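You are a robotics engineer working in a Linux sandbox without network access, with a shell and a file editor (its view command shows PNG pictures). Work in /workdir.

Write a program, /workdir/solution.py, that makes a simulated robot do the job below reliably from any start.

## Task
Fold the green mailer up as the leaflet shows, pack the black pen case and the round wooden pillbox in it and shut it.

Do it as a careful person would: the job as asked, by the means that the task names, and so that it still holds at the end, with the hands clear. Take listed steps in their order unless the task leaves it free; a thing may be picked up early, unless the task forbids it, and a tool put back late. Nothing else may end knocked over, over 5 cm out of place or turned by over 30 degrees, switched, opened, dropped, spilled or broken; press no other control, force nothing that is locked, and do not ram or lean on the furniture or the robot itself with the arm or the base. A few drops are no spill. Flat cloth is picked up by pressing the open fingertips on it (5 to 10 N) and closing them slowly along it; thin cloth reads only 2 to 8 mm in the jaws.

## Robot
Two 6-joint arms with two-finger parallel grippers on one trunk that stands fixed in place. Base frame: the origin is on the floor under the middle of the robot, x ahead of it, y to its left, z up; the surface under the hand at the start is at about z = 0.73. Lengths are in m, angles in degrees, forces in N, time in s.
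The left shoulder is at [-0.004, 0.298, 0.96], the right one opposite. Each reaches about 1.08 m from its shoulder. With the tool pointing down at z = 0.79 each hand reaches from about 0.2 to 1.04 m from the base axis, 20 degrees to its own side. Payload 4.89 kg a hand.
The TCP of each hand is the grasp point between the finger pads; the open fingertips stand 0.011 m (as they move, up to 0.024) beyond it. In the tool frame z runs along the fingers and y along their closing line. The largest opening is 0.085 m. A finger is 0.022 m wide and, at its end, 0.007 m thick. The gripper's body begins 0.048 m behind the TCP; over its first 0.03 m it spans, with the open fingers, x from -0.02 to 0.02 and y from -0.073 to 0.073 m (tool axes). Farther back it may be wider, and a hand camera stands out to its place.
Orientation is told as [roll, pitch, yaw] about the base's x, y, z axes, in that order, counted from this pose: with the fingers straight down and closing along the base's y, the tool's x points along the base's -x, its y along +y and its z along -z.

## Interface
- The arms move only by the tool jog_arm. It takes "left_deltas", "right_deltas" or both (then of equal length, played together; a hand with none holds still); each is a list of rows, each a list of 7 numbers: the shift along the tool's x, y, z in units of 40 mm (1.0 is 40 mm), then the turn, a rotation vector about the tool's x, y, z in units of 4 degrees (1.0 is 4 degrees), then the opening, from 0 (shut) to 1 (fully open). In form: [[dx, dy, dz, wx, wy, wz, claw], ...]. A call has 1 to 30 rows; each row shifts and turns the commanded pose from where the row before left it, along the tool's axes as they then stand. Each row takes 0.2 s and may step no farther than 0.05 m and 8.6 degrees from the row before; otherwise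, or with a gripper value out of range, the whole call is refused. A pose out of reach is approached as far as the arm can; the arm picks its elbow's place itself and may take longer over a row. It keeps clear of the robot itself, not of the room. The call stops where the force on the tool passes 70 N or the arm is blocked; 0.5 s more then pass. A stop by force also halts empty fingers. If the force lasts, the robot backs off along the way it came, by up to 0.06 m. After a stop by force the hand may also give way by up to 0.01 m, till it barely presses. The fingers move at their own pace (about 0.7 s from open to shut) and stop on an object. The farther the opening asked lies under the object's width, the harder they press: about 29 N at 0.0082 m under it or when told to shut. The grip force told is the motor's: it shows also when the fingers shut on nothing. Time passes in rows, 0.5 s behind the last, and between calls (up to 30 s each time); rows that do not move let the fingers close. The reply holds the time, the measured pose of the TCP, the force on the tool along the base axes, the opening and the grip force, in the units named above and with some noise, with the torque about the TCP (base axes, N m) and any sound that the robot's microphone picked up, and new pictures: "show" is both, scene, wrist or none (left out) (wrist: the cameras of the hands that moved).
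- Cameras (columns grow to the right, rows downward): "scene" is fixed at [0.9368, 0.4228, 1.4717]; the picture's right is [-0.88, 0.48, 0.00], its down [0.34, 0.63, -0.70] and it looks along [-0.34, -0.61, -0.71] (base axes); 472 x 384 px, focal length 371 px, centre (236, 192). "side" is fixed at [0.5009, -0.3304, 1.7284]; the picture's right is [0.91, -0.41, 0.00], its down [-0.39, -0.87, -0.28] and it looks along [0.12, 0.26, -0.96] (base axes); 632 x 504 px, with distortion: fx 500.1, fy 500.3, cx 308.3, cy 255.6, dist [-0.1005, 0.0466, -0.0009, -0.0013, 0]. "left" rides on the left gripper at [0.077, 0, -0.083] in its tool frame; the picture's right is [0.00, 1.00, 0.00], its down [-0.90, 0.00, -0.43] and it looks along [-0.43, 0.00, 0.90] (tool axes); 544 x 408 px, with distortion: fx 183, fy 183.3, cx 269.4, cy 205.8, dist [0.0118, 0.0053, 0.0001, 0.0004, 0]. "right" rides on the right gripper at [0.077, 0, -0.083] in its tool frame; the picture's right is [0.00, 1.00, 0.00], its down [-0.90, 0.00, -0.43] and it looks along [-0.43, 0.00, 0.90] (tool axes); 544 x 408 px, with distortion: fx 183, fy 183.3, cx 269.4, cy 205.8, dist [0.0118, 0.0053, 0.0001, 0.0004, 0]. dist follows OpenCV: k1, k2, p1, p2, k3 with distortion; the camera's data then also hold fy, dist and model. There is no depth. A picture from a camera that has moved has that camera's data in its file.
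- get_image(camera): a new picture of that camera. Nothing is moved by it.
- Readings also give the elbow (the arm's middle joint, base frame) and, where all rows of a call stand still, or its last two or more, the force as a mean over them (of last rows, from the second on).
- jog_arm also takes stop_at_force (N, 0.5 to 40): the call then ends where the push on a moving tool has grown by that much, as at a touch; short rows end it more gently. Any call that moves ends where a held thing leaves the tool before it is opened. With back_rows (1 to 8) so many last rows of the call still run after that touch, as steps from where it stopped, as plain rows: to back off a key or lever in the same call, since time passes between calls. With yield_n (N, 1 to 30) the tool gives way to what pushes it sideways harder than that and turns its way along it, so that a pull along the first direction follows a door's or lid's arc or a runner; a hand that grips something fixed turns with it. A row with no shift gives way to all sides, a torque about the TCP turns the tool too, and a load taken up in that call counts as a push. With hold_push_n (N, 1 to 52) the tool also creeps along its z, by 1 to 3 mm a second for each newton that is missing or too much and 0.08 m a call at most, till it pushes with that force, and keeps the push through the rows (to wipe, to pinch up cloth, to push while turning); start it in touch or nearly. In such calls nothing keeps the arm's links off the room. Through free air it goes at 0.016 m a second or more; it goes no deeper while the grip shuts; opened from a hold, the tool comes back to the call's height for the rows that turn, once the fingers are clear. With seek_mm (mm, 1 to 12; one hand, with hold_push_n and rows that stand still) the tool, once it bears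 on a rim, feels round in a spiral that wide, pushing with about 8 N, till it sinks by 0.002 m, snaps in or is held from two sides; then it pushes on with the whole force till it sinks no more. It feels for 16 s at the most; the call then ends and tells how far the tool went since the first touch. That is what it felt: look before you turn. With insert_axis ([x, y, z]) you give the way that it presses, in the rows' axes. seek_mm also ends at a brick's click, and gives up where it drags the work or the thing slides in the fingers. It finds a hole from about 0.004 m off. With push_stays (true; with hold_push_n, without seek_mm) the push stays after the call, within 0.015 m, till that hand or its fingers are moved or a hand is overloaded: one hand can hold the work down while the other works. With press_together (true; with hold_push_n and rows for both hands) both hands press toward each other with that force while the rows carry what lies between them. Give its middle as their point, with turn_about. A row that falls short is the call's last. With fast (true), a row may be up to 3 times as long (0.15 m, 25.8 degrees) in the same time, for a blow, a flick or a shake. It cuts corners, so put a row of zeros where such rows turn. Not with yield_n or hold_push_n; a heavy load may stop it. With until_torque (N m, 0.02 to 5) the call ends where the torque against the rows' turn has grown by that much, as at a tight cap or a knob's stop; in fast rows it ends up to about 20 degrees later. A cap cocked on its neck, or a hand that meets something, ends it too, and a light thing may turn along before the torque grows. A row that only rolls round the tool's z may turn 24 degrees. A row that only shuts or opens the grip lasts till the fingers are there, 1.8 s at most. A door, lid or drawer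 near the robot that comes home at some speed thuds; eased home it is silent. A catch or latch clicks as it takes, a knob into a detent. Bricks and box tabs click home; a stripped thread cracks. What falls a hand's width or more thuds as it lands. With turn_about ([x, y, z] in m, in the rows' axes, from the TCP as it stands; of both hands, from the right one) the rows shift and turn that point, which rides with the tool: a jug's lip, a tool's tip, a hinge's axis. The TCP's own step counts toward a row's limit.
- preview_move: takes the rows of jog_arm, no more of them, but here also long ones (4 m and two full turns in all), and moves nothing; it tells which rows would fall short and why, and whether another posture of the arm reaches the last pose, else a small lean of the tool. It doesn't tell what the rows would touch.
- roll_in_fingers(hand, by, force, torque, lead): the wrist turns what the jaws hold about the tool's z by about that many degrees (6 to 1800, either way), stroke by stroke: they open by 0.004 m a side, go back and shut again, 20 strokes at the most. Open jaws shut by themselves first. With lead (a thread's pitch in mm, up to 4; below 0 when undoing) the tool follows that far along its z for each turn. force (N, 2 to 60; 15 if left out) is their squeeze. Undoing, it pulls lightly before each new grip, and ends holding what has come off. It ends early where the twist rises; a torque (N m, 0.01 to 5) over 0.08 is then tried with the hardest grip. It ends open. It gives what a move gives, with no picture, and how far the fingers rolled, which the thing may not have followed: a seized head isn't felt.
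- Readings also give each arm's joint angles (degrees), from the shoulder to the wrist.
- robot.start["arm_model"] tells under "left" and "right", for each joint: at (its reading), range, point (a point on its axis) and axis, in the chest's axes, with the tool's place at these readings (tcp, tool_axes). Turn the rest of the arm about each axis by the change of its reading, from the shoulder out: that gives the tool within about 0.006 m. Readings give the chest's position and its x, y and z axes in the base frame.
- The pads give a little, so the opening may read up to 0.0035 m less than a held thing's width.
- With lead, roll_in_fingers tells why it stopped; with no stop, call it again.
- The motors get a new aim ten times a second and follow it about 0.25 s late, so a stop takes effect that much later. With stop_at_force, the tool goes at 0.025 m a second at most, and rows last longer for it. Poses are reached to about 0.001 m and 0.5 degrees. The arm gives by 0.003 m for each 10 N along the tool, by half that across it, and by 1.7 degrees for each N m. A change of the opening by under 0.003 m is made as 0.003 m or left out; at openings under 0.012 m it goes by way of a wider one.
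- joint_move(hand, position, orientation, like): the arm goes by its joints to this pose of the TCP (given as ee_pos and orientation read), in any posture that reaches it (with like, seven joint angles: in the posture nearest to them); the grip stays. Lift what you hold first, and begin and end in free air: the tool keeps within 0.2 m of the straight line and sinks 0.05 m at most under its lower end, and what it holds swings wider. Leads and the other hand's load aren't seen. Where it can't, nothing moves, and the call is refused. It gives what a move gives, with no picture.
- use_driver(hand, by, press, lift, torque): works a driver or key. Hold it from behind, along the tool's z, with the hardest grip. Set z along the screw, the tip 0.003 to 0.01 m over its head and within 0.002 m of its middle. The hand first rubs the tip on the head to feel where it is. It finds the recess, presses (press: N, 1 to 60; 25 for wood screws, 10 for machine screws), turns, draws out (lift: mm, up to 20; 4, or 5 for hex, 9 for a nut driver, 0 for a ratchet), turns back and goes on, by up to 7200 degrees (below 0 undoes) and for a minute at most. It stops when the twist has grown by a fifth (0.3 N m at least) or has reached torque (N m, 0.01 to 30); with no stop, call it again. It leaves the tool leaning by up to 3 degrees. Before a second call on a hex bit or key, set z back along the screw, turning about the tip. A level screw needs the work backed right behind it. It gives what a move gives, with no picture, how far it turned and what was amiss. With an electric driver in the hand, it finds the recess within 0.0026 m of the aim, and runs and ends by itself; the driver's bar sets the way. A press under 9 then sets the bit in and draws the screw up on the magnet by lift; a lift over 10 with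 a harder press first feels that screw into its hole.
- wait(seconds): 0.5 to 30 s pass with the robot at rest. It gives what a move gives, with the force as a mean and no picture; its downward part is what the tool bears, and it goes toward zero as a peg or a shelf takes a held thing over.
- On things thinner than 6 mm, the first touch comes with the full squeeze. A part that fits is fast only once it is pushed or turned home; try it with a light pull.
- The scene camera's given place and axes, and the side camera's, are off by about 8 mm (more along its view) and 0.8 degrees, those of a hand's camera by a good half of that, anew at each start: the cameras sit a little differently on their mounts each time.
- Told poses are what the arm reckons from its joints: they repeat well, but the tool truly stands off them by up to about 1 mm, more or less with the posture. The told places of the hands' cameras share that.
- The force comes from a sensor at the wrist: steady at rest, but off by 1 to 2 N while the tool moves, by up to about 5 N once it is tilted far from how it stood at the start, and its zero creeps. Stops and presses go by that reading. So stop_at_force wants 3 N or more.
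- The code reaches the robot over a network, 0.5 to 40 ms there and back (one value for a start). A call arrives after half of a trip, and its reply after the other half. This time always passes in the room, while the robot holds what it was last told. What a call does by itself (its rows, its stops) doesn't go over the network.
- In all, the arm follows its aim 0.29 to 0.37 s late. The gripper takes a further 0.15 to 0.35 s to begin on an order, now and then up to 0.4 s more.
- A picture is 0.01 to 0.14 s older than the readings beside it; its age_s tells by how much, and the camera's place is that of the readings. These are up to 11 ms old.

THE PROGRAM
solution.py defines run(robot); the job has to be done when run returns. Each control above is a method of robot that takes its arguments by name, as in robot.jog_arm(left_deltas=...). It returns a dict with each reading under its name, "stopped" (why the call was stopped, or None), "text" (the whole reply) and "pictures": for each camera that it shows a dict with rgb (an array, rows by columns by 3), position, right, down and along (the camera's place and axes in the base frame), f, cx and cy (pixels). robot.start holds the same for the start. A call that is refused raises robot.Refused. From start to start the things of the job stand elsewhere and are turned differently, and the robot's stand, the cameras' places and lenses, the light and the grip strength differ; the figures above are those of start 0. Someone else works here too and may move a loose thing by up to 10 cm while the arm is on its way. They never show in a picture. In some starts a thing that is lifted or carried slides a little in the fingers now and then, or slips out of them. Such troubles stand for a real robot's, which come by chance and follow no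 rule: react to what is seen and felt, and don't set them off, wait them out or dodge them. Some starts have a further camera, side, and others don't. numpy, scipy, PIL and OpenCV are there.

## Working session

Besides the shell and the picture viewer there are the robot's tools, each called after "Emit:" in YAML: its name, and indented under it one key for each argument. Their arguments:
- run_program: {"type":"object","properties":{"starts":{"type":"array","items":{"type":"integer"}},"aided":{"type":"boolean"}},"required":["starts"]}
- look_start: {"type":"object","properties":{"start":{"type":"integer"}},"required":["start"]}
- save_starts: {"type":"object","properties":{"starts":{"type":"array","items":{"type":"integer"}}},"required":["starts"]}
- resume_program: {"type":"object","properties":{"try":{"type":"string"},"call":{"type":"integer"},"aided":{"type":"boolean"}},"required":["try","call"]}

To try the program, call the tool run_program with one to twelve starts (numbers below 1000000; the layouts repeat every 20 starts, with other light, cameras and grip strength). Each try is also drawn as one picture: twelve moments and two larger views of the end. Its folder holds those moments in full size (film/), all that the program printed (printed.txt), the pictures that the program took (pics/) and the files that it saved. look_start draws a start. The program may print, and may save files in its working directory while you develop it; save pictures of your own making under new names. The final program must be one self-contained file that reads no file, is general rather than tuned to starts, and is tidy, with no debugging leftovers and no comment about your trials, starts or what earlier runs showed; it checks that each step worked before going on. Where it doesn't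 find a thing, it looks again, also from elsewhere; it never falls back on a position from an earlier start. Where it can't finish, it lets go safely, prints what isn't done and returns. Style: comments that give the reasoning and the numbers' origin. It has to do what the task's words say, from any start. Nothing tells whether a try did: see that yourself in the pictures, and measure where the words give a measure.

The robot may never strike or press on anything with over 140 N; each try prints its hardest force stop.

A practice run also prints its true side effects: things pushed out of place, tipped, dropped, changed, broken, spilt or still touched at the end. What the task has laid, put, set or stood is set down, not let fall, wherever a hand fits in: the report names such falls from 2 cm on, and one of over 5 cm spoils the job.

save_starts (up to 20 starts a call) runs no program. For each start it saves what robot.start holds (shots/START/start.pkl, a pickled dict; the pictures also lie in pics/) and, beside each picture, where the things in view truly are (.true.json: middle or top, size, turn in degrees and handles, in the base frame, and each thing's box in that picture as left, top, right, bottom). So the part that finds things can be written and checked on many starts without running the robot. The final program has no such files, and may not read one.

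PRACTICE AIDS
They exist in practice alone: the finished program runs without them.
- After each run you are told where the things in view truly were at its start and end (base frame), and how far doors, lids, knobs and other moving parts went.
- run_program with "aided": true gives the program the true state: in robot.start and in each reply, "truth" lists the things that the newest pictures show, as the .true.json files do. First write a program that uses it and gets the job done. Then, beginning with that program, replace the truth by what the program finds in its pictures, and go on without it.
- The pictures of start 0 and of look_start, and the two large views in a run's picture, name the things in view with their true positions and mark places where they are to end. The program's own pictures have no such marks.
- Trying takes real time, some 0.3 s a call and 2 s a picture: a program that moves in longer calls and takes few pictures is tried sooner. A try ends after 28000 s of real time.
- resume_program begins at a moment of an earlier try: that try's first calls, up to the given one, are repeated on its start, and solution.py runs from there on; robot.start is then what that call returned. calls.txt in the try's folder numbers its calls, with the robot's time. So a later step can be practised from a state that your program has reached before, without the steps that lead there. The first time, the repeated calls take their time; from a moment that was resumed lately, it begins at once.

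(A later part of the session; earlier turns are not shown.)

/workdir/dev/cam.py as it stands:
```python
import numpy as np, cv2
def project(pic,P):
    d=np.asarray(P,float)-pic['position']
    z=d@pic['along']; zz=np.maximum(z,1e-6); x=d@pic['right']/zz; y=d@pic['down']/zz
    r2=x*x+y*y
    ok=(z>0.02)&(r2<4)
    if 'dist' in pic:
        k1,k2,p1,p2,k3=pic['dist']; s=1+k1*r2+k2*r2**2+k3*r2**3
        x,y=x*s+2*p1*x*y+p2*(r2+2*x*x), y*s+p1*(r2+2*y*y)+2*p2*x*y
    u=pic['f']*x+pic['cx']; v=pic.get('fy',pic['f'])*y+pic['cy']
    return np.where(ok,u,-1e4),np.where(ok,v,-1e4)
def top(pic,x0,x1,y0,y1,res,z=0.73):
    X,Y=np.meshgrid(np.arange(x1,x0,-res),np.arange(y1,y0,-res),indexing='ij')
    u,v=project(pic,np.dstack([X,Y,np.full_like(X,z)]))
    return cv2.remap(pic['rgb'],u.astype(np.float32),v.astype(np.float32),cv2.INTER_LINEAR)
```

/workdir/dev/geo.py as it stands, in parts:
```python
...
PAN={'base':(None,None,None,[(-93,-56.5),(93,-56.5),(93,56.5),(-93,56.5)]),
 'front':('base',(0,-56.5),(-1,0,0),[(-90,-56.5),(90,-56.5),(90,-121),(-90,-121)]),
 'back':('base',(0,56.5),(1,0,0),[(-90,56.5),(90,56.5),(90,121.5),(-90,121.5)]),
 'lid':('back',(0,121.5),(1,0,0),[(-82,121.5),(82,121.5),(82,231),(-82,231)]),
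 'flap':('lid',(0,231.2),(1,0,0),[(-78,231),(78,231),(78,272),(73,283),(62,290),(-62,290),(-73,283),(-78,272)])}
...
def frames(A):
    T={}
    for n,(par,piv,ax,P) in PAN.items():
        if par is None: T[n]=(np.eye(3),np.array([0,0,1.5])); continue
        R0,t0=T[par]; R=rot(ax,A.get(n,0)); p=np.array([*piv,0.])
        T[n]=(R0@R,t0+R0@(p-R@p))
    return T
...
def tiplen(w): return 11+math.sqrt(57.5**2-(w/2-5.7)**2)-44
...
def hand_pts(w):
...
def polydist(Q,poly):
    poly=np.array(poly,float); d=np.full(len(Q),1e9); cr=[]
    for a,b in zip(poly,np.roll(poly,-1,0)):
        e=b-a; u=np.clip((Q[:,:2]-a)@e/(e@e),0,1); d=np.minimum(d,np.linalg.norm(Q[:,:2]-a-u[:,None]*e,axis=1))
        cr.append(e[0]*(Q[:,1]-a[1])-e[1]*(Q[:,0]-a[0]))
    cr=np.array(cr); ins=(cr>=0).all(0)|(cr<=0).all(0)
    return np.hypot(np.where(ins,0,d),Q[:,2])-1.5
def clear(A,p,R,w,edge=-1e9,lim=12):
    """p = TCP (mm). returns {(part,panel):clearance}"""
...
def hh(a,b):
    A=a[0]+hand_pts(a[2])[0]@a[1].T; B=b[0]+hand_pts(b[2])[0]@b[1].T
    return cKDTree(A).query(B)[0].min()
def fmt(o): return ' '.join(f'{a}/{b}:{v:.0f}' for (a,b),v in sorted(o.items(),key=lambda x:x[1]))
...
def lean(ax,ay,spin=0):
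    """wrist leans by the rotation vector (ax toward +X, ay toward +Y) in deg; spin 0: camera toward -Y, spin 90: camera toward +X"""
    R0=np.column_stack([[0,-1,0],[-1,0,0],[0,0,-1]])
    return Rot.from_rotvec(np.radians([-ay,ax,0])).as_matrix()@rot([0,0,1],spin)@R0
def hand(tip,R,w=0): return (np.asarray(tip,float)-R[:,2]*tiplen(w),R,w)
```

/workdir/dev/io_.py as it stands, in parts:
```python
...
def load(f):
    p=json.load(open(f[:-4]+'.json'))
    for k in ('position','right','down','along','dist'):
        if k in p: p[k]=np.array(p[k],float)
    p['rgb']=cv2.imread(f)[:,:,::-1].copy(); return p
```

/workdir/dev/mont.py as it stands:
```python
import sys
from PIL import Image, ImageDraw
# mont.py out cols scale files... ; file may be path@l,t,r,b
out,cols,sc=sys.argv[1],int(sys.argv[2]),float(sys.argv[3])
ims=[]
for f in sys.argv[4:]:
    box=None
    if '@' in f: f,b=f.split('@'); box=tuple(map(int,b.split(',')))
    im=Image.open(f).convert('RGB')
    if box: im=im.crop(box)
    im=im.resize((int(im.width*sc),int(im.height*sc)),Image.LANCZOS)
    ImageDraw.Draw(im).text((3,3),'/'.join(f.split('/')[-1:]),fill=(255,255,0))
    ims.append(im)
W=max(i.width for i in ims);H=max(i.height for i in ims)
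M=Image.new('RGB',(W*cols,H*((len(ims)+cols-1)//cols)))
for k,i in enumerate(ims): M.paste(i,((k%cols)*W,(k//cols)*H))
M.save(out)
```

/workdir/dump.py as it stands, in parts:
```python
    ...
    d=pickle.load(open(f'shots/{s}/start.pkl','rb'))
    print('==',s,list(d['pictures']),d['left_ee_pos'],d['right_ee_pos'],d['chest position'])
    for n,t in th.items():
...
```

View /workdir/start0/pics/000_scene.png

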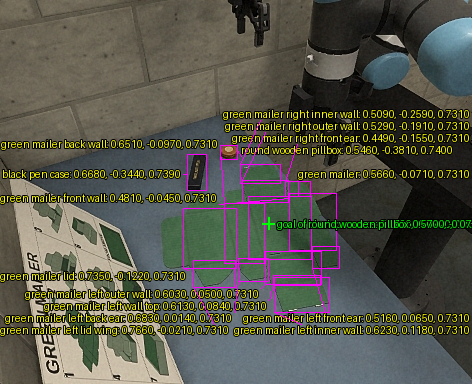

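```bash
cd /workdir; python dev/mont.py m0.png 5 0.62 $(for i in $(seq 0 19); do ls shots/$i/pics/*side.png; done); ls runs/003_start19 runs/004_start19/pics; cat shots/0/pics/*side.true.json | head -c 5000
```

```text
runs/003_start19:
calls.txt
film
film.png
pics
printed.txt
solution.py

runs/004_start19/pics:
000_left.json
000_left.png
000_right.json
000_right.png
000_scene.json
000_scene.png
000_side.json
000_side.png
006_left.json
006_left.png
008_left.json
008_left.png
011_left.json
011_left.png
013_left.json
013_left.png
{"time_s": 0.0, "things": [{"name": "green mailer", "centre": [0.566, -0.071, 0.731], "size": [0.186, 0.113, 0.003], "yaw": -107.0, "tilt": 0, "foot_top_z": [0.73, 0.733], "box": [262, 228, 327, 321]}, {"name": "black pen case", "centre": [0.668, -0.344, 0.739], "size": [0.135, 0.036, 0.019], "yaw": -121.0, "tilt": 0, "foot_top_z": [0.73, 0.749], "box": [385, 339, 410, 411]}, {"name": "green mailer inside", "top": [0.57, -0.072, 0.733], "size": [0.142, 0.086], "yaw": -107.0}, {"name": "round wooden pillbox", "centre": [0.546, -0.381, 0.74], "size": [0.051, 0.051, 0.02], "yaw": -49.0, "tilt": 0, "foot_top_z": [0.73, 0.75], "box": [336, 405, 364, 434]}, {"name": "green mailer left outer wall", "centre": [0.603, 0.05, 0.731], "moves": "turns", "axis": [0.96, -0.29, 0.0], "pivot": [0.593, 0.019, 0.731], "now": -0.0, "shut_open": [90.0, 0.0], "box": [258, 199, 315, 234]}, {"name": "green mailer left front ear", "centre": [0.516, 0.065, 0.731], "handles": [[0.525, 0.082, 0.731]], "moves": "turns", "axis": [0.96, -0.29, 0.0], "pivot": [0.506, 0.042, 0.731], "now": -0.0, "shut_open": [90.0, 0.0], "box": [232, 213, 261, 239]}, {"name": "green mailer front wall", "centre": [0.481, -0.045, 0.731], "moves": "turns", "axis": [0.29, 0.96, 0.0], "pivot": [0.512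, -0.054, 0.731], "now": 0.0, "shut_open": [90.0, 0.0], "box": [231, 236, 271, 325]}, {"name": "green mailer left wall top", "centre": [0.613, 0.084, 0.731], "moves": "turns", "axis": [0.96, -0.29, 0.0], "pivot": [0.612, 0.081, 0.731], "now": 0.0, "shut_open": [90.0, 0.0], "box": [260, 197, 309, 205]}, {"name": "green mailer left back ear", "centre": [0.683, 0.014, 0.731], "handles": [[0.685, 0.034, 0.731]], "moves": "turns", "axis": [0.96, -0.29, 0.0], "pivot": [0.678, -0.011, 0.731], "now": 0.0, "shut_open": [90.0, 0.0], "box": [313, 204, 345, 229]}, {"name": "green mailer left inner wall", "centre": [0.623, 0.118, 0.731], "handles": [[0.631, 0.141, 0.731]], "moves": "turns", "axis": [0.96, -0.29, 0.0], "pivot": [0.614, 0.087, 0.731], "now": 0.0, "shut_open": [90.0, 0.0], "box": [258, 170, 309, 203]}, {"name": "green mailer back wall", "centre": [0.651, -0.097, 0.731], "moves": "turns", "axis": [-0.29, -0.96, 0.0], "pivot": [0.62, -0.087, 0.731], "now": -0.0, "shut_open": [90.0, 0.0], "box": [315, 224, 359, 313]}, {"name": "green mailer right front ear", "centre": [0.449, -0.155, 0.731], "handles": [[0.447, -0.175, 0.731]], "moves": "turns", "axis": [-0.96, 0.29, 0.0], "pivot": [0.454, -0.13, 0.731], "now": -0.0, "shut_open": [90.0, 0.0], "box": [240, 319, 272, 349]}, {"name": "green mailer right outer wall", "centre": [0.529, -0.191, 0.731], "moves": "turns", "axis": [-0.96, 0.29, 0.0], "pivot": [0.539, -0.16, 0.731], "now": -0.0, "shut_open": [90.0, 0.0], "box": [271, 314, 332, 355]}, {"name": "green mailer left lid wing", "centre": [0.766, -0.021, 0.731], "handles": [[0.784, -0.001, 0.731]], "moves": "turns", "axis": [0.96, -0.29, 0.0], "pivot": [0.757, -0.043, 0.731], "now": 0.0, "shut_open": [90.0, 0.0], "box": [347, 199, 394, 229]}, {"name": "green mailer right inner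 wall", "centre": [0.509, -0.259, 0.731], "handles": [[0.502, -0.282, 0.731]], "moves": "turns", "axis": [-0.96, 0.29, 0.0], "pivot": [0.518, -0.229, 0.731], "now": 0.0, "shut_open": [90.0, 0.0], "box": [276, 350, 333, 390]}, {"name": "green mailer lid", "centre": [0.735, -0.122, 0.731], "moves": "turns", "axis": [-0.29, -0.96, 0.0], "pivot": [0.682, -0.106, 0.731], "now": -0.0, "shut_open": [90.0, 0.0], "box": [346, 222, 412, 305]}]}
```

View /workdir/m0.png

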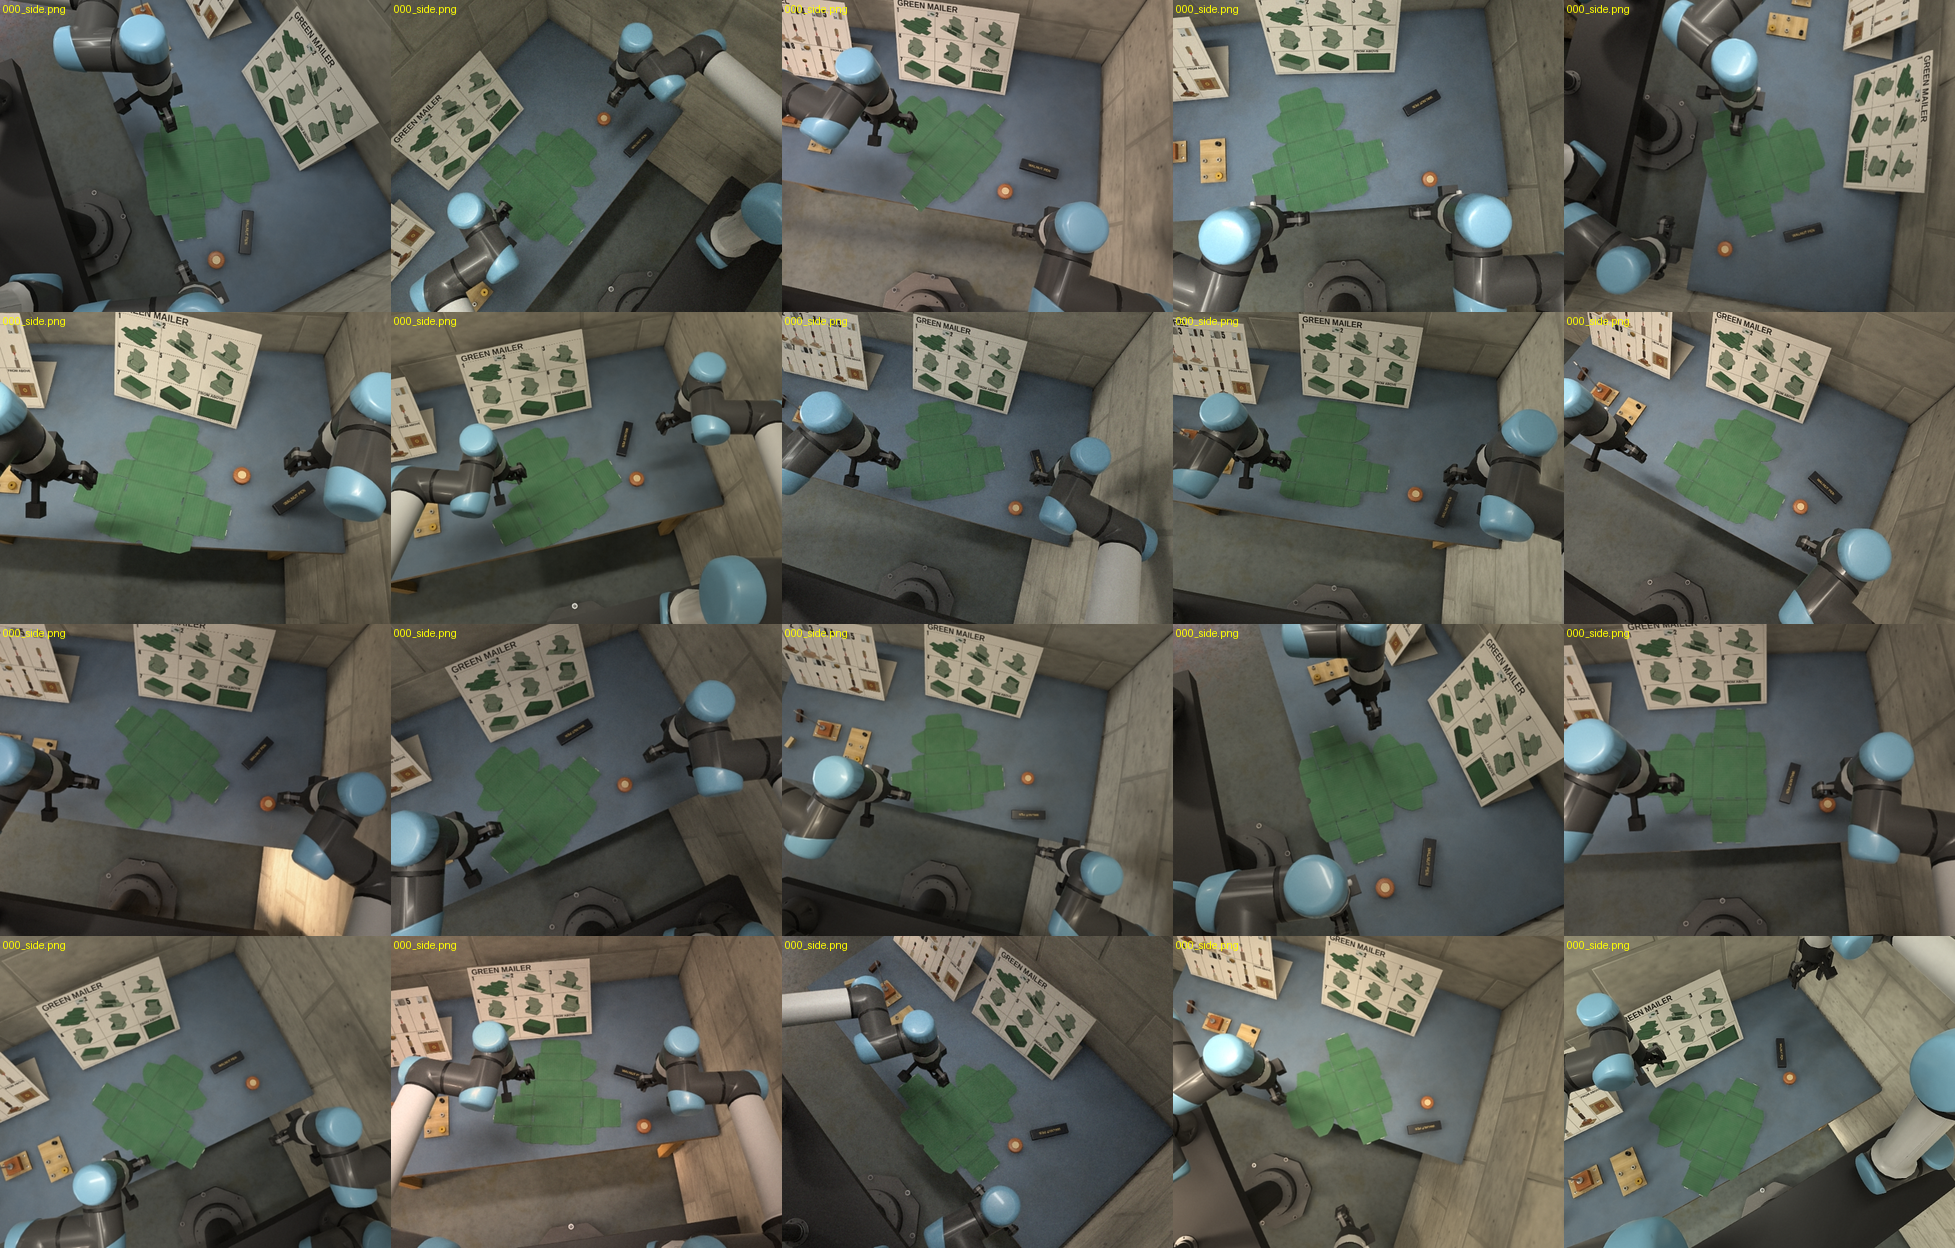

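```bash
cd /workdir; python dev/mont.py m0.png 2 1.6 runs/004_start19/pics/006_left.png runs/004_start19/pics/008_left.png runs/004_start19/pics/011_left.png runs/004_start19/pics/013_left.png; python - <<'E'
import json,glob
T={}
for f in glob.glob('shots/*/pics/*.true.json'):
    for t in json.load(open(f))['things']:
        if 'shut_open' in t: T.setdefault(t['name'],set()).add((tuple(t['shut_open']),'handles' in t))
for k,v in sorted(T.items()): print(k,v)
E
cat runs/014_start13/printed.txt | tail -30
```

```text
green mailer back wall {((90.0, 0.0), False)}
green mailer front wall {((90.0, 0.0), False)}
green mailer left back ear {((90.0, 0.0), True)}
green mailer left front ear {((90.0, 0.0), True)}
green mailer left inner wall {((90.0, 0.0), True)}
green mailer left lid wing {((90.0, 0.0), True)}
green mailer left outer wall {((90.0, 0.0), False)}
green mailer left wall top {((90.0, 0.0), False)}
green mailer lid {((90.0, 0.0), False)}
green mailer right back ear {((90.0, 0.0), True)}
green mailer right front ear {((90.0, 0.0), True)}
green mailer right inner wall {((90.0, 0.0), True)}
green mailer right lid wing {((90.0, 0.0), True)}
green mailer right outer wall {((90.0, 0.0), False)}
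green mailer right wall top {((90.0, 0.0), False)}
green mailer tuck flap {((90.0, 0.0), True)}
[[ 0.9986 -0.      0.0523]
 [-0.     -1.      0.    ]
 [ 0.0523 -0.     -0.9986]]
[-4.9  3.  22.2]
[-0.3  0.  -0.1]
STOP stopped in row 7 (right hand): the force on the tool changed by as much as was asked; the 
[228.0711   9.5     -0.1428] [-0.6  0.  -0.2]
[-6.5  3.3 25.4]
[-1.7 -5.5  1.1]
1 [ 7.5 -1.4 -0.2] [-3.3 -6.1 25.2]
{'base': ([0.546, -0.043, 0.731], -90.0, 0), 'right inner wall': 0.7, 'right wall top': 0.7}
3 [ 7.  -2.4 -0.4] [-3.5 -6.2 24.9]
{'base': ([0.546, -0.043, 0.731], -90.0, 0), 'right inner wall': 2.5, 'right wall top': 2.6}
6 [ 5.5 -2.   0.2] [-3.3 -6.3 24.9]
{'base': ([0.546, -0.043, 0.731], -90.0, 0), 'right inner wall': 3.9, 'right outer wall': 1.8, 'right wall top': 4.1}
10 [ 6.   0.1 -0.2] [-3.6 -6.3 25.3]
{'base': ([0.546, -0.043, 0.731], -90.0, 0), 'right inner wall': 7.1, 'right outer wall': 2.6, 'right wall top': 7.3}
15 [3.9 0.4 0.2] [-3.4 -6.1 25.3]
{'base': ([0.546, -0.043, 0.731], -90.0, 0), 'right inner wall': 8.9, 'right outer wall': 5.7, 'right wall top': 9.3}
20 [ 0.2 -0.5 -0.6] [-3.4 -6.2 25.4]
{'base': ([0.546, -0.043, 0.731], -90.0, 0)}
30 [ 0.3 -0.2 -0.8] [-3.1 -6.2 25. ]
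{'base': ([0.546, -0.043, 0.731], -90.0, 0)}
40 [ 0.3 -0.4 -0.5] [-2.9 -5.7 25. ]
{'base': ([0.546, -0.043, 0.731], -90.0, 0)}
{'base': ([0.546, -0.043, 0.731], -90.0, 0)}
```

View /workdir/m0.png

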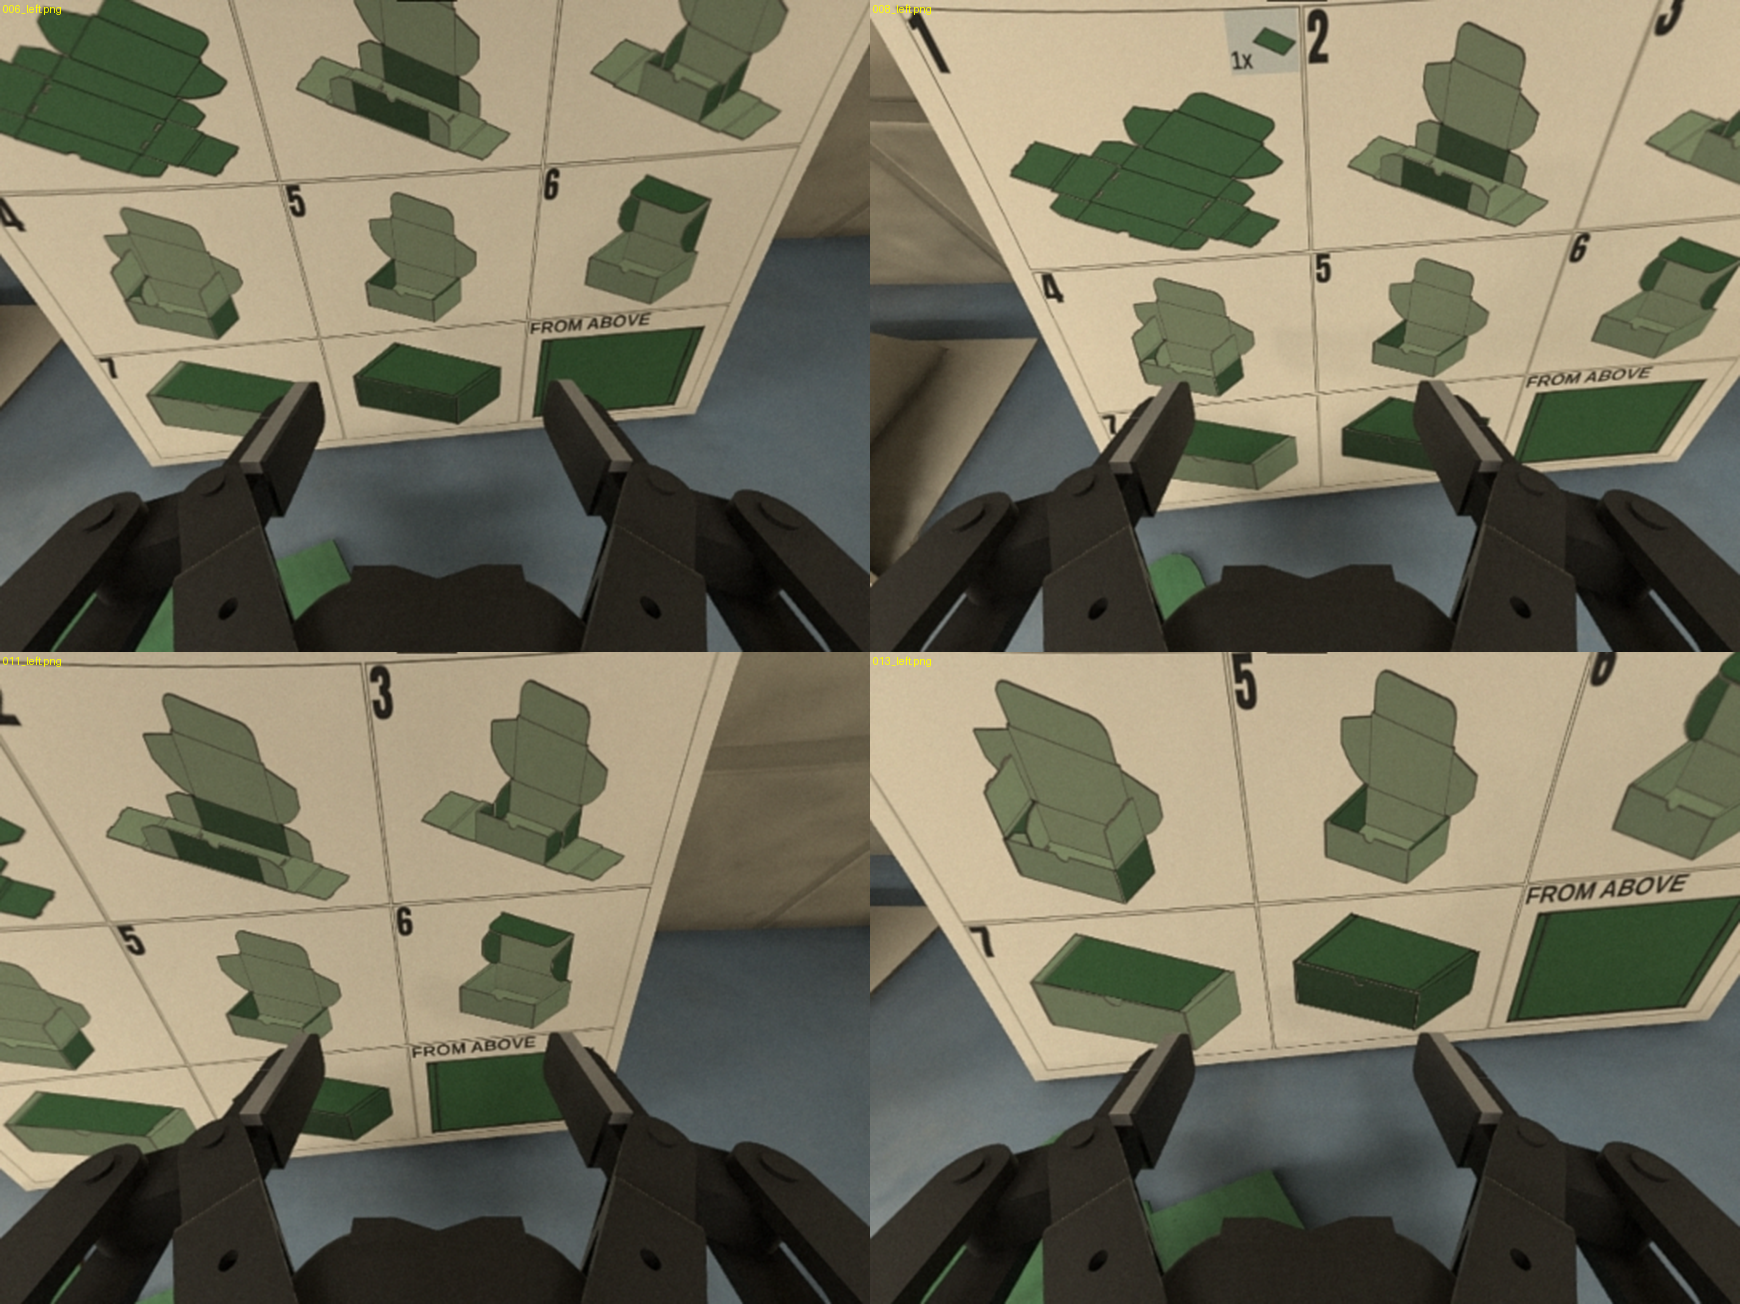

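```bash
cd /workdir/dev; cat > s1.py <<'E'
from geo import *
import itertools
def minclear(As,h,edge,skip=()):
    pts,lab=hand_pts(h[2]); W=h[0]+pts@h[1].T; best=(1e9,'')
    far=np.linalg.norm(pts-[0,0,tiplen(h[2])],axis=1)>32
    for F in As:
        for n,(Rn,tn) in F.items():
            d=polydist((W-tn)@Rn,PAN[n][3])
            if n in skip: d=np.where(far,d,1e9)
            i=d.argmin()
            if d[i]<best[0]: best=(d[i],lab[i]+'/'+n)
    d=np.hypot(np.maximum(W[:,2],0),np.maximum(edge-W[:,1],0)); d=np.where(far,d,1e9); i=d.argmin()
    if d[i]<best[0]: best=(d[i],lab[i]+'/table')
    return best
if __name__=='__main__':
    As=[frames({'back':130,'lid':3})]
    res=[]
    for X,Y in ((-75,-5),(-75,-15),(-50,-10),(0,-10),(-105,-5)):
        r=[]
        for ax,ay,sp in itertools.product(range(-60,1,10),range(-60,1,10),range(-90,91,30)):
            if math.hypot(ax,ay)>62: continue
            h=hand((X,Y,6),lean(ax,ay,sp))
            c=minclear(As,h,-30,('base','outL'))
            r.append((round(c[0]),ax,ay,sp,c[1]))
        r.sort(reverse=True); print(X,Y,r[:8])
E
time python s1.py
```

```text
-75 -5 [(7, 0, -60, 0, 'tip1/base'), (5, -10, -60, 0, 'tip1/base'), (4, -10, -60, -30, 'tip-1/base'), (4, -30, -50, 0, 'box/wingL'), (4, -30, -50, -60, 'tip-1/base'), (3, 0, -60, 30, 'tip1/base'), (3, 0, -60, -30, 'tip-1/base'), (3, -30, -50, -30, 'box/wingL')]
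-75 -15 [(8, -10, -50, 30, 'box/wingL'), (8, -20, -50, 0, 'tip1/base'), (8, -20, -50, -30, 'box/wingL'), (8, -30, -50, -30, 'tip1/outL'), (7, 0, -50, 0, 'box/lid'), (7, 0, -60, 0, 'tip1/base'), (7, -10, -50, 0, 'box/lid'), (6, -20, -50, 30, 'fol/fearL')]
-50 -10 [(7, 0, -60, 0, 'tip1/base'), (5, -10, -60, 0, 'tip1/base'), (5, -20, -50, 30, 'box/wingL'), (4, -10, -60, -30, 'tip-1/base'), (4, -20, -50, 0, 'box/lid'), (4, -30, -50, 0, 'tip1/base'), (3, 0, -50, 0, 'box/lid'), (3, 0, -60, 30, 'tip1/base')]
0 -10 [(7, 0, -60, 0, 'tip1/base'), (5, -10, -60, 0, 'tip1/base'), (5, -20, -50, 30, 'box/lid'), (4, -20, -50, 0, 'box/lid'), (4, -30, -50, 0, 'tip1/base'), (3, 0, -50, 0, 'box/lid'), (3, 0, -60, 30, 'tip1/base'), (3, 0, -60, -30, 'tip-1/base')]
-105 -5 [(8, -30, -50, -30, 'tip1/outL'), (8, -50, -10, 90, 'cam/wingL'), (7, 0, -60, 0, 'tip-1/base'), (7, -10, -50, 30, 'box/wingL'), (7, -20, -50, 0, 'box/wingL'), (7, -20, -50, -30, 'box/wingL'), (7, -40, -30, -30, 'box/wingL'), (7, -40, -40, -30, 'tip1/outL')]
real	0m16.917s
user	0m16.192s
sys	0m0.172s
```

```bash
cd /workdir/dev; cat > s2.py <<'E'
import pickle,json,glob,numpy as np,cv2
from cam import *
ims=[]
for n in range(20):
    s=pickle.load(open(f'../shots/{n}/start.pkl','rb')); p=s['pictures']['side']
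    T=json.load(open(glob.glob(f'../shots/{n}/pics/*side.true.json')[0]))['things']
    im=top(p,0.1,1.2,-0.7,0.7,0.0036).copy()
    for x in np.arange(0.2,1.2,0.1): cv2.line(im,(0,int((1.2-x)/0.0036)),(8 if round(x*10)%5 else 20,int((1.2-x)/0.0036)),(255,255,0))
    for y in np.arange(-0.6,0.7,0.1): cv2.line(im,(int((0.7-y)/0.0036),im.shape[0]),(int((0.7-y)/0.0036),im.shape[0]-(8 if abs(y)>0.01 else 20)),(255,255,0))
    cv2.putText(im,str(n),(3,14),0,0.5,(255,255,255))
    ims.append(im)
cv2.imwrite('../m0.png',np.vstack([np.hstack(ims[i*5:i*5+5]) for i in range(4)])[:,:,::-1])
E
python s2.py
```

```text
(no output)
```

View /workdir/m0.png

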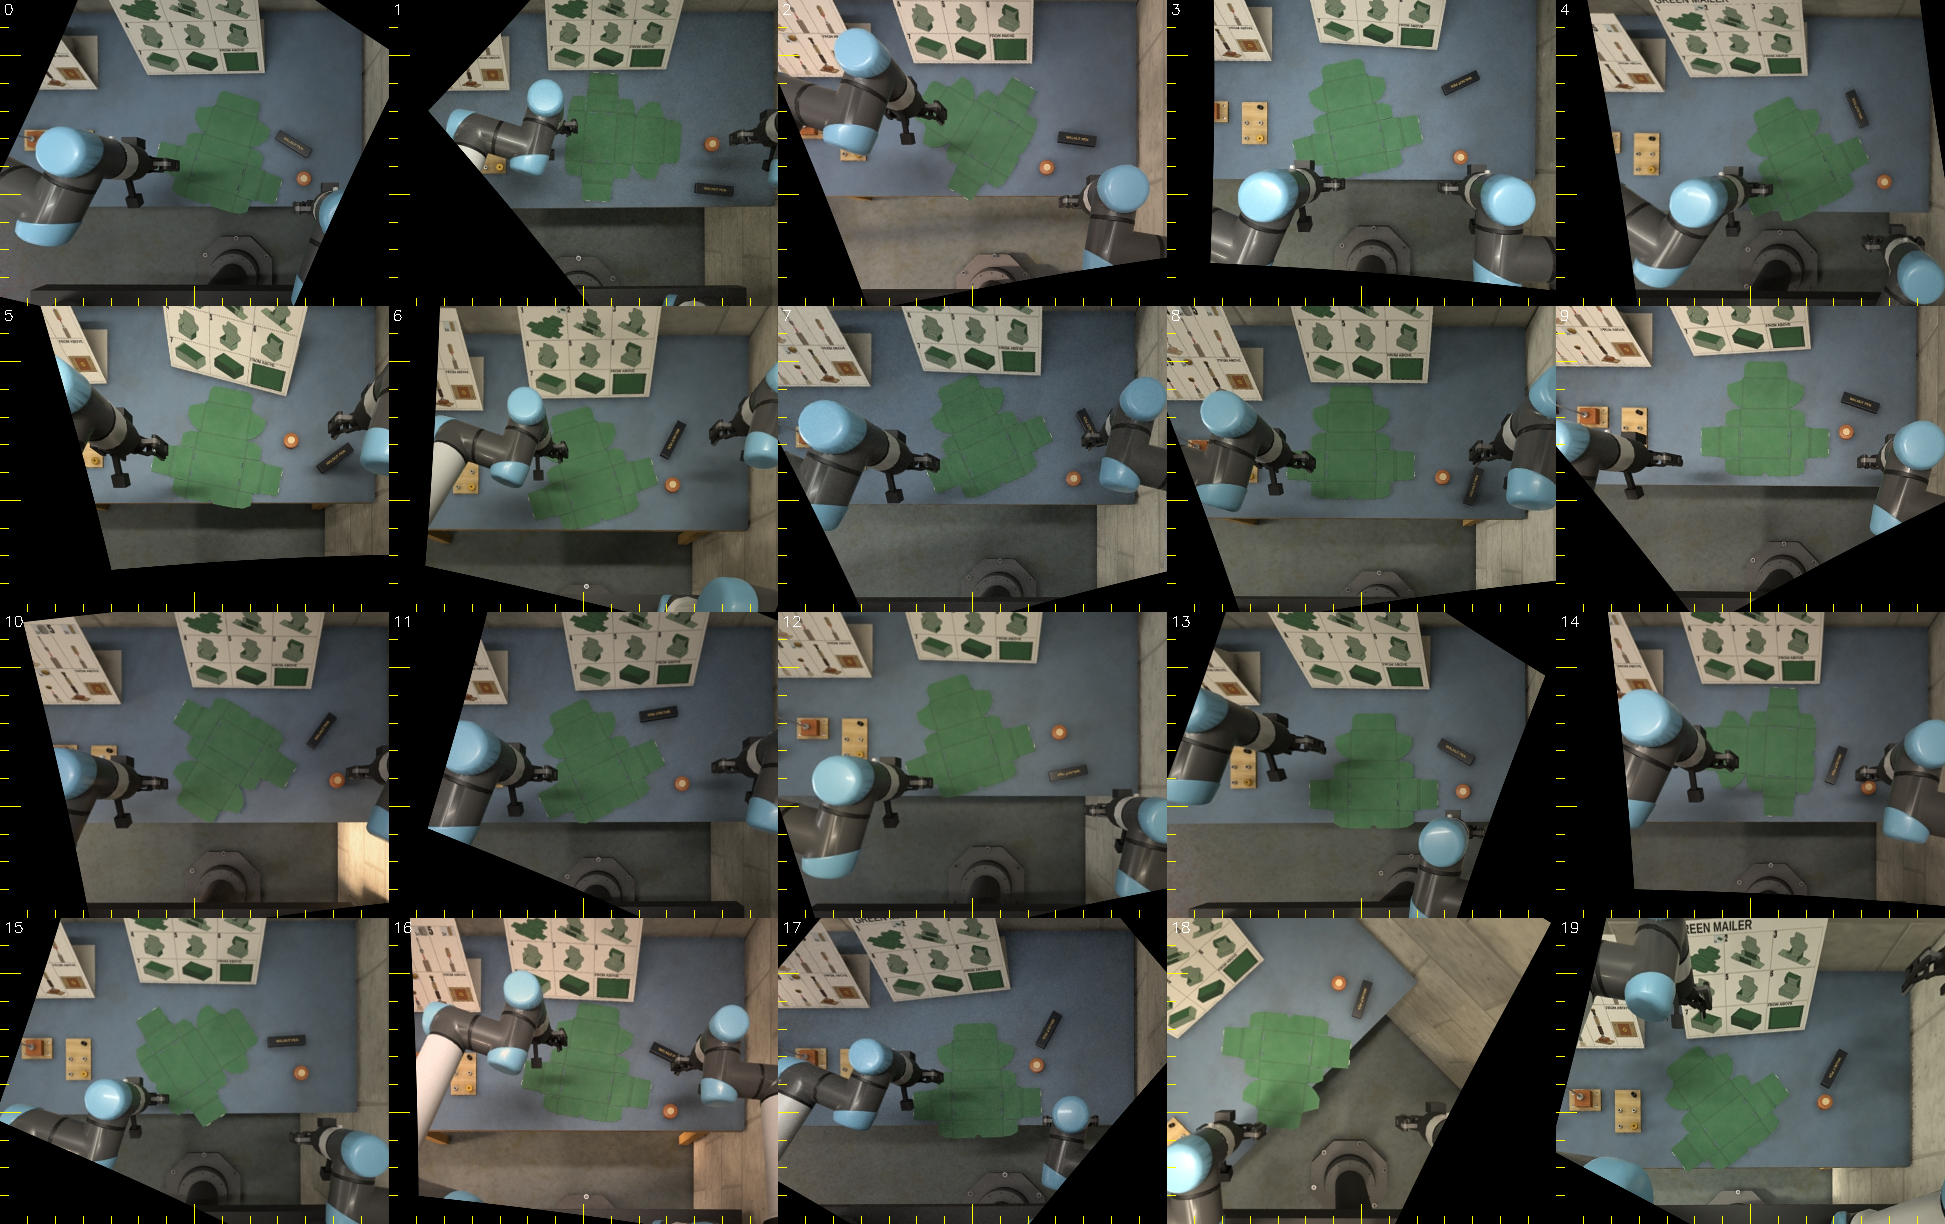

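```bash
cd /workdir/dev; cat > core.py <<'E'
import math

import cv2
import numpy as np
from scipy.optimize import least_squares
from scipy.spatial.transform import Rotation

LEFT, RIGHT = -1, 1                     # a side is also the sign of X there
NAME = {LEFT: "left", RIGHT: "right"}
DOWN = np.diag([-1.0, 1.0, -1.0])       # tool axes at orientation [0, 0, 0]
UP = np.array([0.0, 0.0, 1.0])


class Failed(Exception):
    """A step did not work and cannot be mended."""


def sin(deg):
    return np.sin(np.radians(deg))


def cos(deg):
    return np.cos(np.radians(deg))


def turn(x, y, z):
    """Matrix of a rotation vector given in degrees."""
    return Rotation.from_rotvec(np.radians([x, y, z])).as_matrix()


def wrap(deg):
    return (deg + 180) % 360 - 180


def tip_length(opening):
    """TCP to fingertip: 11 mm open, 24 mm shut, on the arc of the 57.5 mm finger link."""
    return math.sqrt(57.5 ** 2 - (opening / 2 - 5.7) ** 2) - 33


def lean(out, back, spin=0):
    """Tool axes of a right hand whose wrist leans toward +X (out) and +Y (back).

    At spin 0 the camera is toward -Y and the jaws close along X; at 90 it is toward +X.
    """
    upright = np.array([[0.0, -1, 0], [-1, 0, 0], [0, 0, -1]])
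    return turn(-back, out, 0) @ turn(0, 0, spin) @ upright


def touching(point, normal, axes):
    """Place of the shut fingertip (22 x 14 mm, 22 x 24 mm at 9 mm up) that rests on a plane."""
    corners = np.array([(x, y * k, z) for x in (-11, 11) for k in (-1, 1)
                        for y, z in ((7, 0), (12, -9))]) @ axes.T
    return np.asarray(point, float) - np.min(corners @ normal) * np.asarray(normal)


class Frame:
    """An upright frame on the table, in mm and degrees."""

    def __init__(self, x, y, z, yaw):
        self.origin, self.yaw, self.axes = np.array([x, y, z], float), yaw, turn(0, 0, yaw)

    def to_base(self, points):
        return self.origin + np.asarray(points, float) @ self.axes.T

    def from_base(self, points):
        return (np.asarray(points, float) - self.origin) @ self.axes

    def pose(self, side, tip, axes, opening=0):
        """Hand pose from a fingertip place given for the right side, mirrored for the left."""
        mirror = np.diag([side, 1.0, 1.0])
        axes = self.axes @ mirror @ axes @ np.diag([1.0, side, 1.0])
        return self.to_base(mirror @ tip) - axes[:, 2] * tip_length(opening), axes, opening


class Hands:
    """Plays poses (TCP in mm, tool axes, opening in mm) as rows of jog_arm."""

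    def __init__(self, robot):
        self.robot, self.reply = robot, robot.start
        self.aim = {side: (*self.measured(side), self.opening(side)) for side in NAME}

    def measured(self, side):
        name = NAME[side]
        axes = Rotation.from_euler("xyz", self.reply[name + "_orientation"], degrees=True)
        return 1000 * np.array(self.reply[name + "_ee_pos"]), axes.as_matrix() @ DOWN

    def opening(self, side):
        return min(85.0, max(0.0, 1000 * self.reply[NAME[side] + "_opening"]))

    def force(self, side):
        return np.array(self.reply[NAME[side] + "_wrist_force"])

    def wait(self, seconds):
        self.reply = self.robot.wait(seconds=seconds)

    def move(self, paths, step=45, **options):
        """Runs {side: [pose, ...]} in rows of at most `step` mm and 8 degrees; False if stopped."""
        rows, aims = {side: [] for side in paths}, {side: [self.aim[side]] for side in paths}
        for i in range(max(map(len, paths.values()))):
            legs, count = {}, 1
            for side, path in paths.items():
                start, goal = aims[side][-1], path[min(i, len(path) - 1)]
                spin = Rotation.from_matrix(start[1].T @ goal[1]).as_rotvec(degrees=True)
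                legs[side] = start, goal[0] - start[0], spin, goal[2]
                count = max(count, math.ceil(np.linalg.norm(goal[0] - start[0]) / step),
                            math.ceil(np.linalg.norm(spin) / 8))
            for side, (start, shift, spin, opening) in legs.items():
                for _ in range(count):
                    place, axes, _ = aims[side][-1]
                    rows[side].append([*(axes.T @ shift / count / 40).tolist(),
                                       *(spin / count / 4).tolist(), float(opening) / 85])
                    aims[side].append((place + shift / count, axes @ turn(*spin / count), opening))
        total = len(next(iter(rows.values())))
        for first in range(0, total, 30):
            self.reply = self.robot.jog_arm(
                **{NAME[side] + "_deltas": rows[side][first:first + 30] for side in rows}, **options)
            for side in rows:
                self.aim[side] = aims[side][min(total, first + 30)]
            if self.reply["stopped"]:
                # A stop makes both arms take their measured poses as the new aims.
                self.aim = {side: (*self.measured(side), self.aim[side][2]) for side in NAME}
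                return False
        return True
E
cat > paths.py <<'E'
HINGE = 56.5

def front_lift(angle, hinge=-HINGE, reach=55):
    """finger under the front wall"""
    axes = lean(15, -np.interp(angle, [30, 90, 180], [45, 15, 0]))
    along, outside = np.array([0, -cos(angle), sin(angle)]), np.array([0, -sin(angle), -cos(angle)])
    point = np.array([60, hinge, 1.5]) + reach * along + 1.5 * outside
    return touching(point, outside, axes) + 6 * along * (angle < 60), axes

def back_lift(angle):
    axes = lean(50, 0)
    along, outside = np.array([0, cos(angle), sin(angle)]), np.array([0, sin(angle), -cos(angle)])
    return np.array([64, HINGE, 1.5]) + 197 * along + np.interp(angle, [0, 45, 90], [27, 24, 13]) * outside, axes

def ear_push(end, wall, angle):
    """end = -1 front, +1 back"""
    up, inward = np.array([0, end * cos(wall), sin(wall)]), np.array([0, -end * sin(wall), cos(wall)])
    k = np.clip(angle / 90, 0, 1)
    axes = lean(52 - 12 * k, end * (1 - k) * 18 - (8 * k if end > 0 else 0))
    X = np.array([1.0, 0, 0])
    along, outside = cos(angle) * X + sin(angle) * inward, sin(angle) * X - cos(angle) * inward
    point = np.array([90, end * HINGE, 1.5]) + (30 - 8 * k) * up + (32 + 6 * k) * along + 1.5 * outside
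    return touching(point, outside, axes), axes

def side_lift(angle):
    axes = lean(np.interp(angle, [0, 60], [10, 30]), -45)
    along, outside = np.array([cos(angle), 0, sin(angle)]), np.array([sin(angle), 0, -cos(angle)])
    return np.array([93.3, -44, 1.5]) + 100 * along + np.interp(angle, [0, 90], [21, 10]) * outside, axes
E
cat > s3.py <<'E'
import geo
from geo import clear,fmt,hand,hh
exec(open('core.py').read()+open('paths.py').read())
def show(tag,A,R,L=None,lim=10):
    h=hand(*R); o=clear(A,*h,edge=-28,lim=lim); t=f'{tag} tip={np.round(R[0])} R: '+fmt(o)
    if L: 
        l=hand(*L); t+='  || L: '+fmt({k:v for k,v in clear(A,*l,edge=-28,lim=lim).items() if 'tip' not in k[0] or k[1] not in('base','table','inL')})+f' hh={hh(h,l):.0f}'
    print(t)
if __name__=='__main__':
    L=((-55,0,6),lean(-40,0))
    for a in (-10,0,30,60,90,110,130): show(f'front {a}',{'front':max(a,0),'back':15},front_lift(a),L)
    for a in (10,30,60,90,100): show(f'back {a}',{'front':72,'back':a},back_lift(a),L)
    L2=((-178,5,6),lean(-35,0))
    for a in (50,100,132): show(f'back2 {a}',{'front':72,'back':a},back_lift(a),L2)
    for e,n in ((-1,'fearR'),(1,'bearR')):
        for a in (-10,0,20,45,70,90,120,150): show(f'{n} {a}',{'front':72,'back':72,'fearR':78,n:max(a,0)},ear_push(e,72,a),L)
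    for a in (-3,0,30,60,95): show(f'side {a}',{'front':72,'back':72,'fearR':85,'bearR':85,'fearL':78,'bearL':78,'outR':max(a,0)},side_lift(a),((-35,0,6),lean(-20,0)))
E
python s3.py
```

```text
front -10 tip=[  60. -113.  -27.] R: tip1/front:1 tip-1/front:3  || L:  hh=144
front 0 tip=[  60. -118.  -17.] R: tip-1/front:-1 tip1/front:-1  || L:  hh=145
front 30 tip=[  60. -117.   18.] R: tip1/front:1 tip-1/front:3  || L:  hh=145
front 60 tip=[ 60. -95.  43.] R: tip1/front:0 tip-1/front:1  || L:  hh=133
front 90 tip=[ 60. -69.  56.] R: tip-1/front:-0 tip1/front:0  || L:  hh=118
front 110 tip=[ 60. -49.  57.] R: tip-1/front:-0 tip1/front:1  || L:  hh=107
front 130 tip=[ 60. -29.  50.] R: tip-1/front:0 tip1/front:1  || L: link/fearL:-1 link/front:-1 fol/front:-0 palm/fearL:1 coup/fearL:3 fol/fearL:3 tip-1/front:5 coup/front:9 tip1/front:10 hh=99
back 10 tip=[ 64. 255.  10.] R: tip1/flap:-1 tip-1/table:4 tip-1/flap:9 tip1/table:10  || L:  hh=240
back 30 tip=[ 64. 240.  78.] R: tip1/flap:-1 tip-1/flap:6  || L:  hh=237
back 60 tip=[ 64. 173. 162.] R: tip1/flap:-1 tip-1/flap:3  || L:  hh=200
back 90 tip=[ 64.  70. 198.] R: tip1/flap:0 tip-1/flap:0  || L: box/wingL:-0 hh=159
back 100 tip=[ 64.  35. 198.] R: tip-1/flap:-0 tip1/flap:1  || L: box/wingL:-1 body/wingL:-1 hh=152
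back2 50 tip=[ 64. 201. 138.] R: tip1/flap:-1 tip-1/flap:5  || L: tip-1/topL:10 hh=295
back2 100 tip=[ 64.  35. 198.] R: tip-1/flap:-0 tip1/flap:1  || L: tip-1/topL:10 hh=254
back2 132 tip=[ 64. -66. 157.] R: tip-1/flap:-0 tip1/flap:3  || L: tip-1/topL:10 hh=247
fearR -10 tip=[119. -83.  24.] R: tip1/fearR:5 tip-1/fearR:6  || L:  hh=179
fearR 0 tip=[122. -78.  26.] R: tip1/fearR:-0 tip-1/fearR:1  || L:  hh=180
fearR 20 tip=[126. -67.  28.] R: tip1/fearR:-0 tip-1/fearR:2  || L:  hh=180
fearR 45 tip=[124. -50.  31.] R: tip1/fearR:0 tip-1/fearR:4  || L:  hh=174
fearR 70 tip=[112. -34.  34.] R: tip1/fearR:-0 tip-1/fearR:5  || L:  hh=160
fearR 90 tip=[ 97. -27.  34.] R: tip1/fearR:-0 tip-1/fearR:5  || L:  hh=144
fearR 120 tip=[ 80. -27.  34.] R: tip1/fearR:0 tip-1/fearR:4  || L:  hh=128
fearR 150 tip=[ 63. -35.  32.] R: tip1/fearR:0 tip-1/fearR:1  || L:  hh=111
bearR -10 tip=[119.  83.  24.] R: tip1/bearR:5 tip-1/bearR:6 coup/wingR:9  || L:  hh=179
bearR 0 tip=[122.  78.  26.] R: tip1/bearR:-0 tip-1/bearR:1  || L:  hh=180
bearR 20 tip=[126.  67.  28.] R: tip1/bearR:-0 tip-1/bearR:3 coup/wingR:9  || L:  hh=180
bearR 45 tip=[124.  50.  31.] R: tip1/bearR:0 tip-1/bearR:4  || L:  hh=174
bearR 70 tip=[112.  35.  34.] R: tip1/bearR:-0 tip-1/bearR:5  || L:  hh=160
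bearR 90 tip=[97. 27. 34.] R: tip1/bearR:-0 tip-1/bearR:5  || L:  hh=144
bearR 120 tip=[80. 27. 34.] R: tip1/bearR:0 tip-1/bearR:4  || L:  hh=126
bearR 150 tip=[63. 36. 31.] R: tip1/bearR:0 tip-1/bearR:1  || L:  hh=110
side -3 tip=[192. -44. -25.] R: tip1/inR:-1 tip-1/inR:1 tip-1/table:8 tip1/table:8  || L: coup/fearL:4 coup/bearL:4 hh=185
side 0 tip=[193. -44. -20.] R: tip-1/inR:-1 tip1/inR:-1 tip-1/table:8 tip1/table:8  || L: coup/fearL:4 coup/bearL:4 hh=185
side 30 tip=[189. -44.  36.] R: tip1/inR:-1 tip-1/inR:0 fol/inR:10  || L: coup/fearL:4 coup/bearL:4 hh=190
side 60 tip=[155. -44.  81.] R: tip1/inR:-1  || L: coup/fearL:4 coup/bearL:4 hh=162
side 95 tip=[ 95. -44. 102.] R: tip1/inR:0 tip-1/inR:6  || L: coup/fearL:4 coup/bearL:4 hh=101
```

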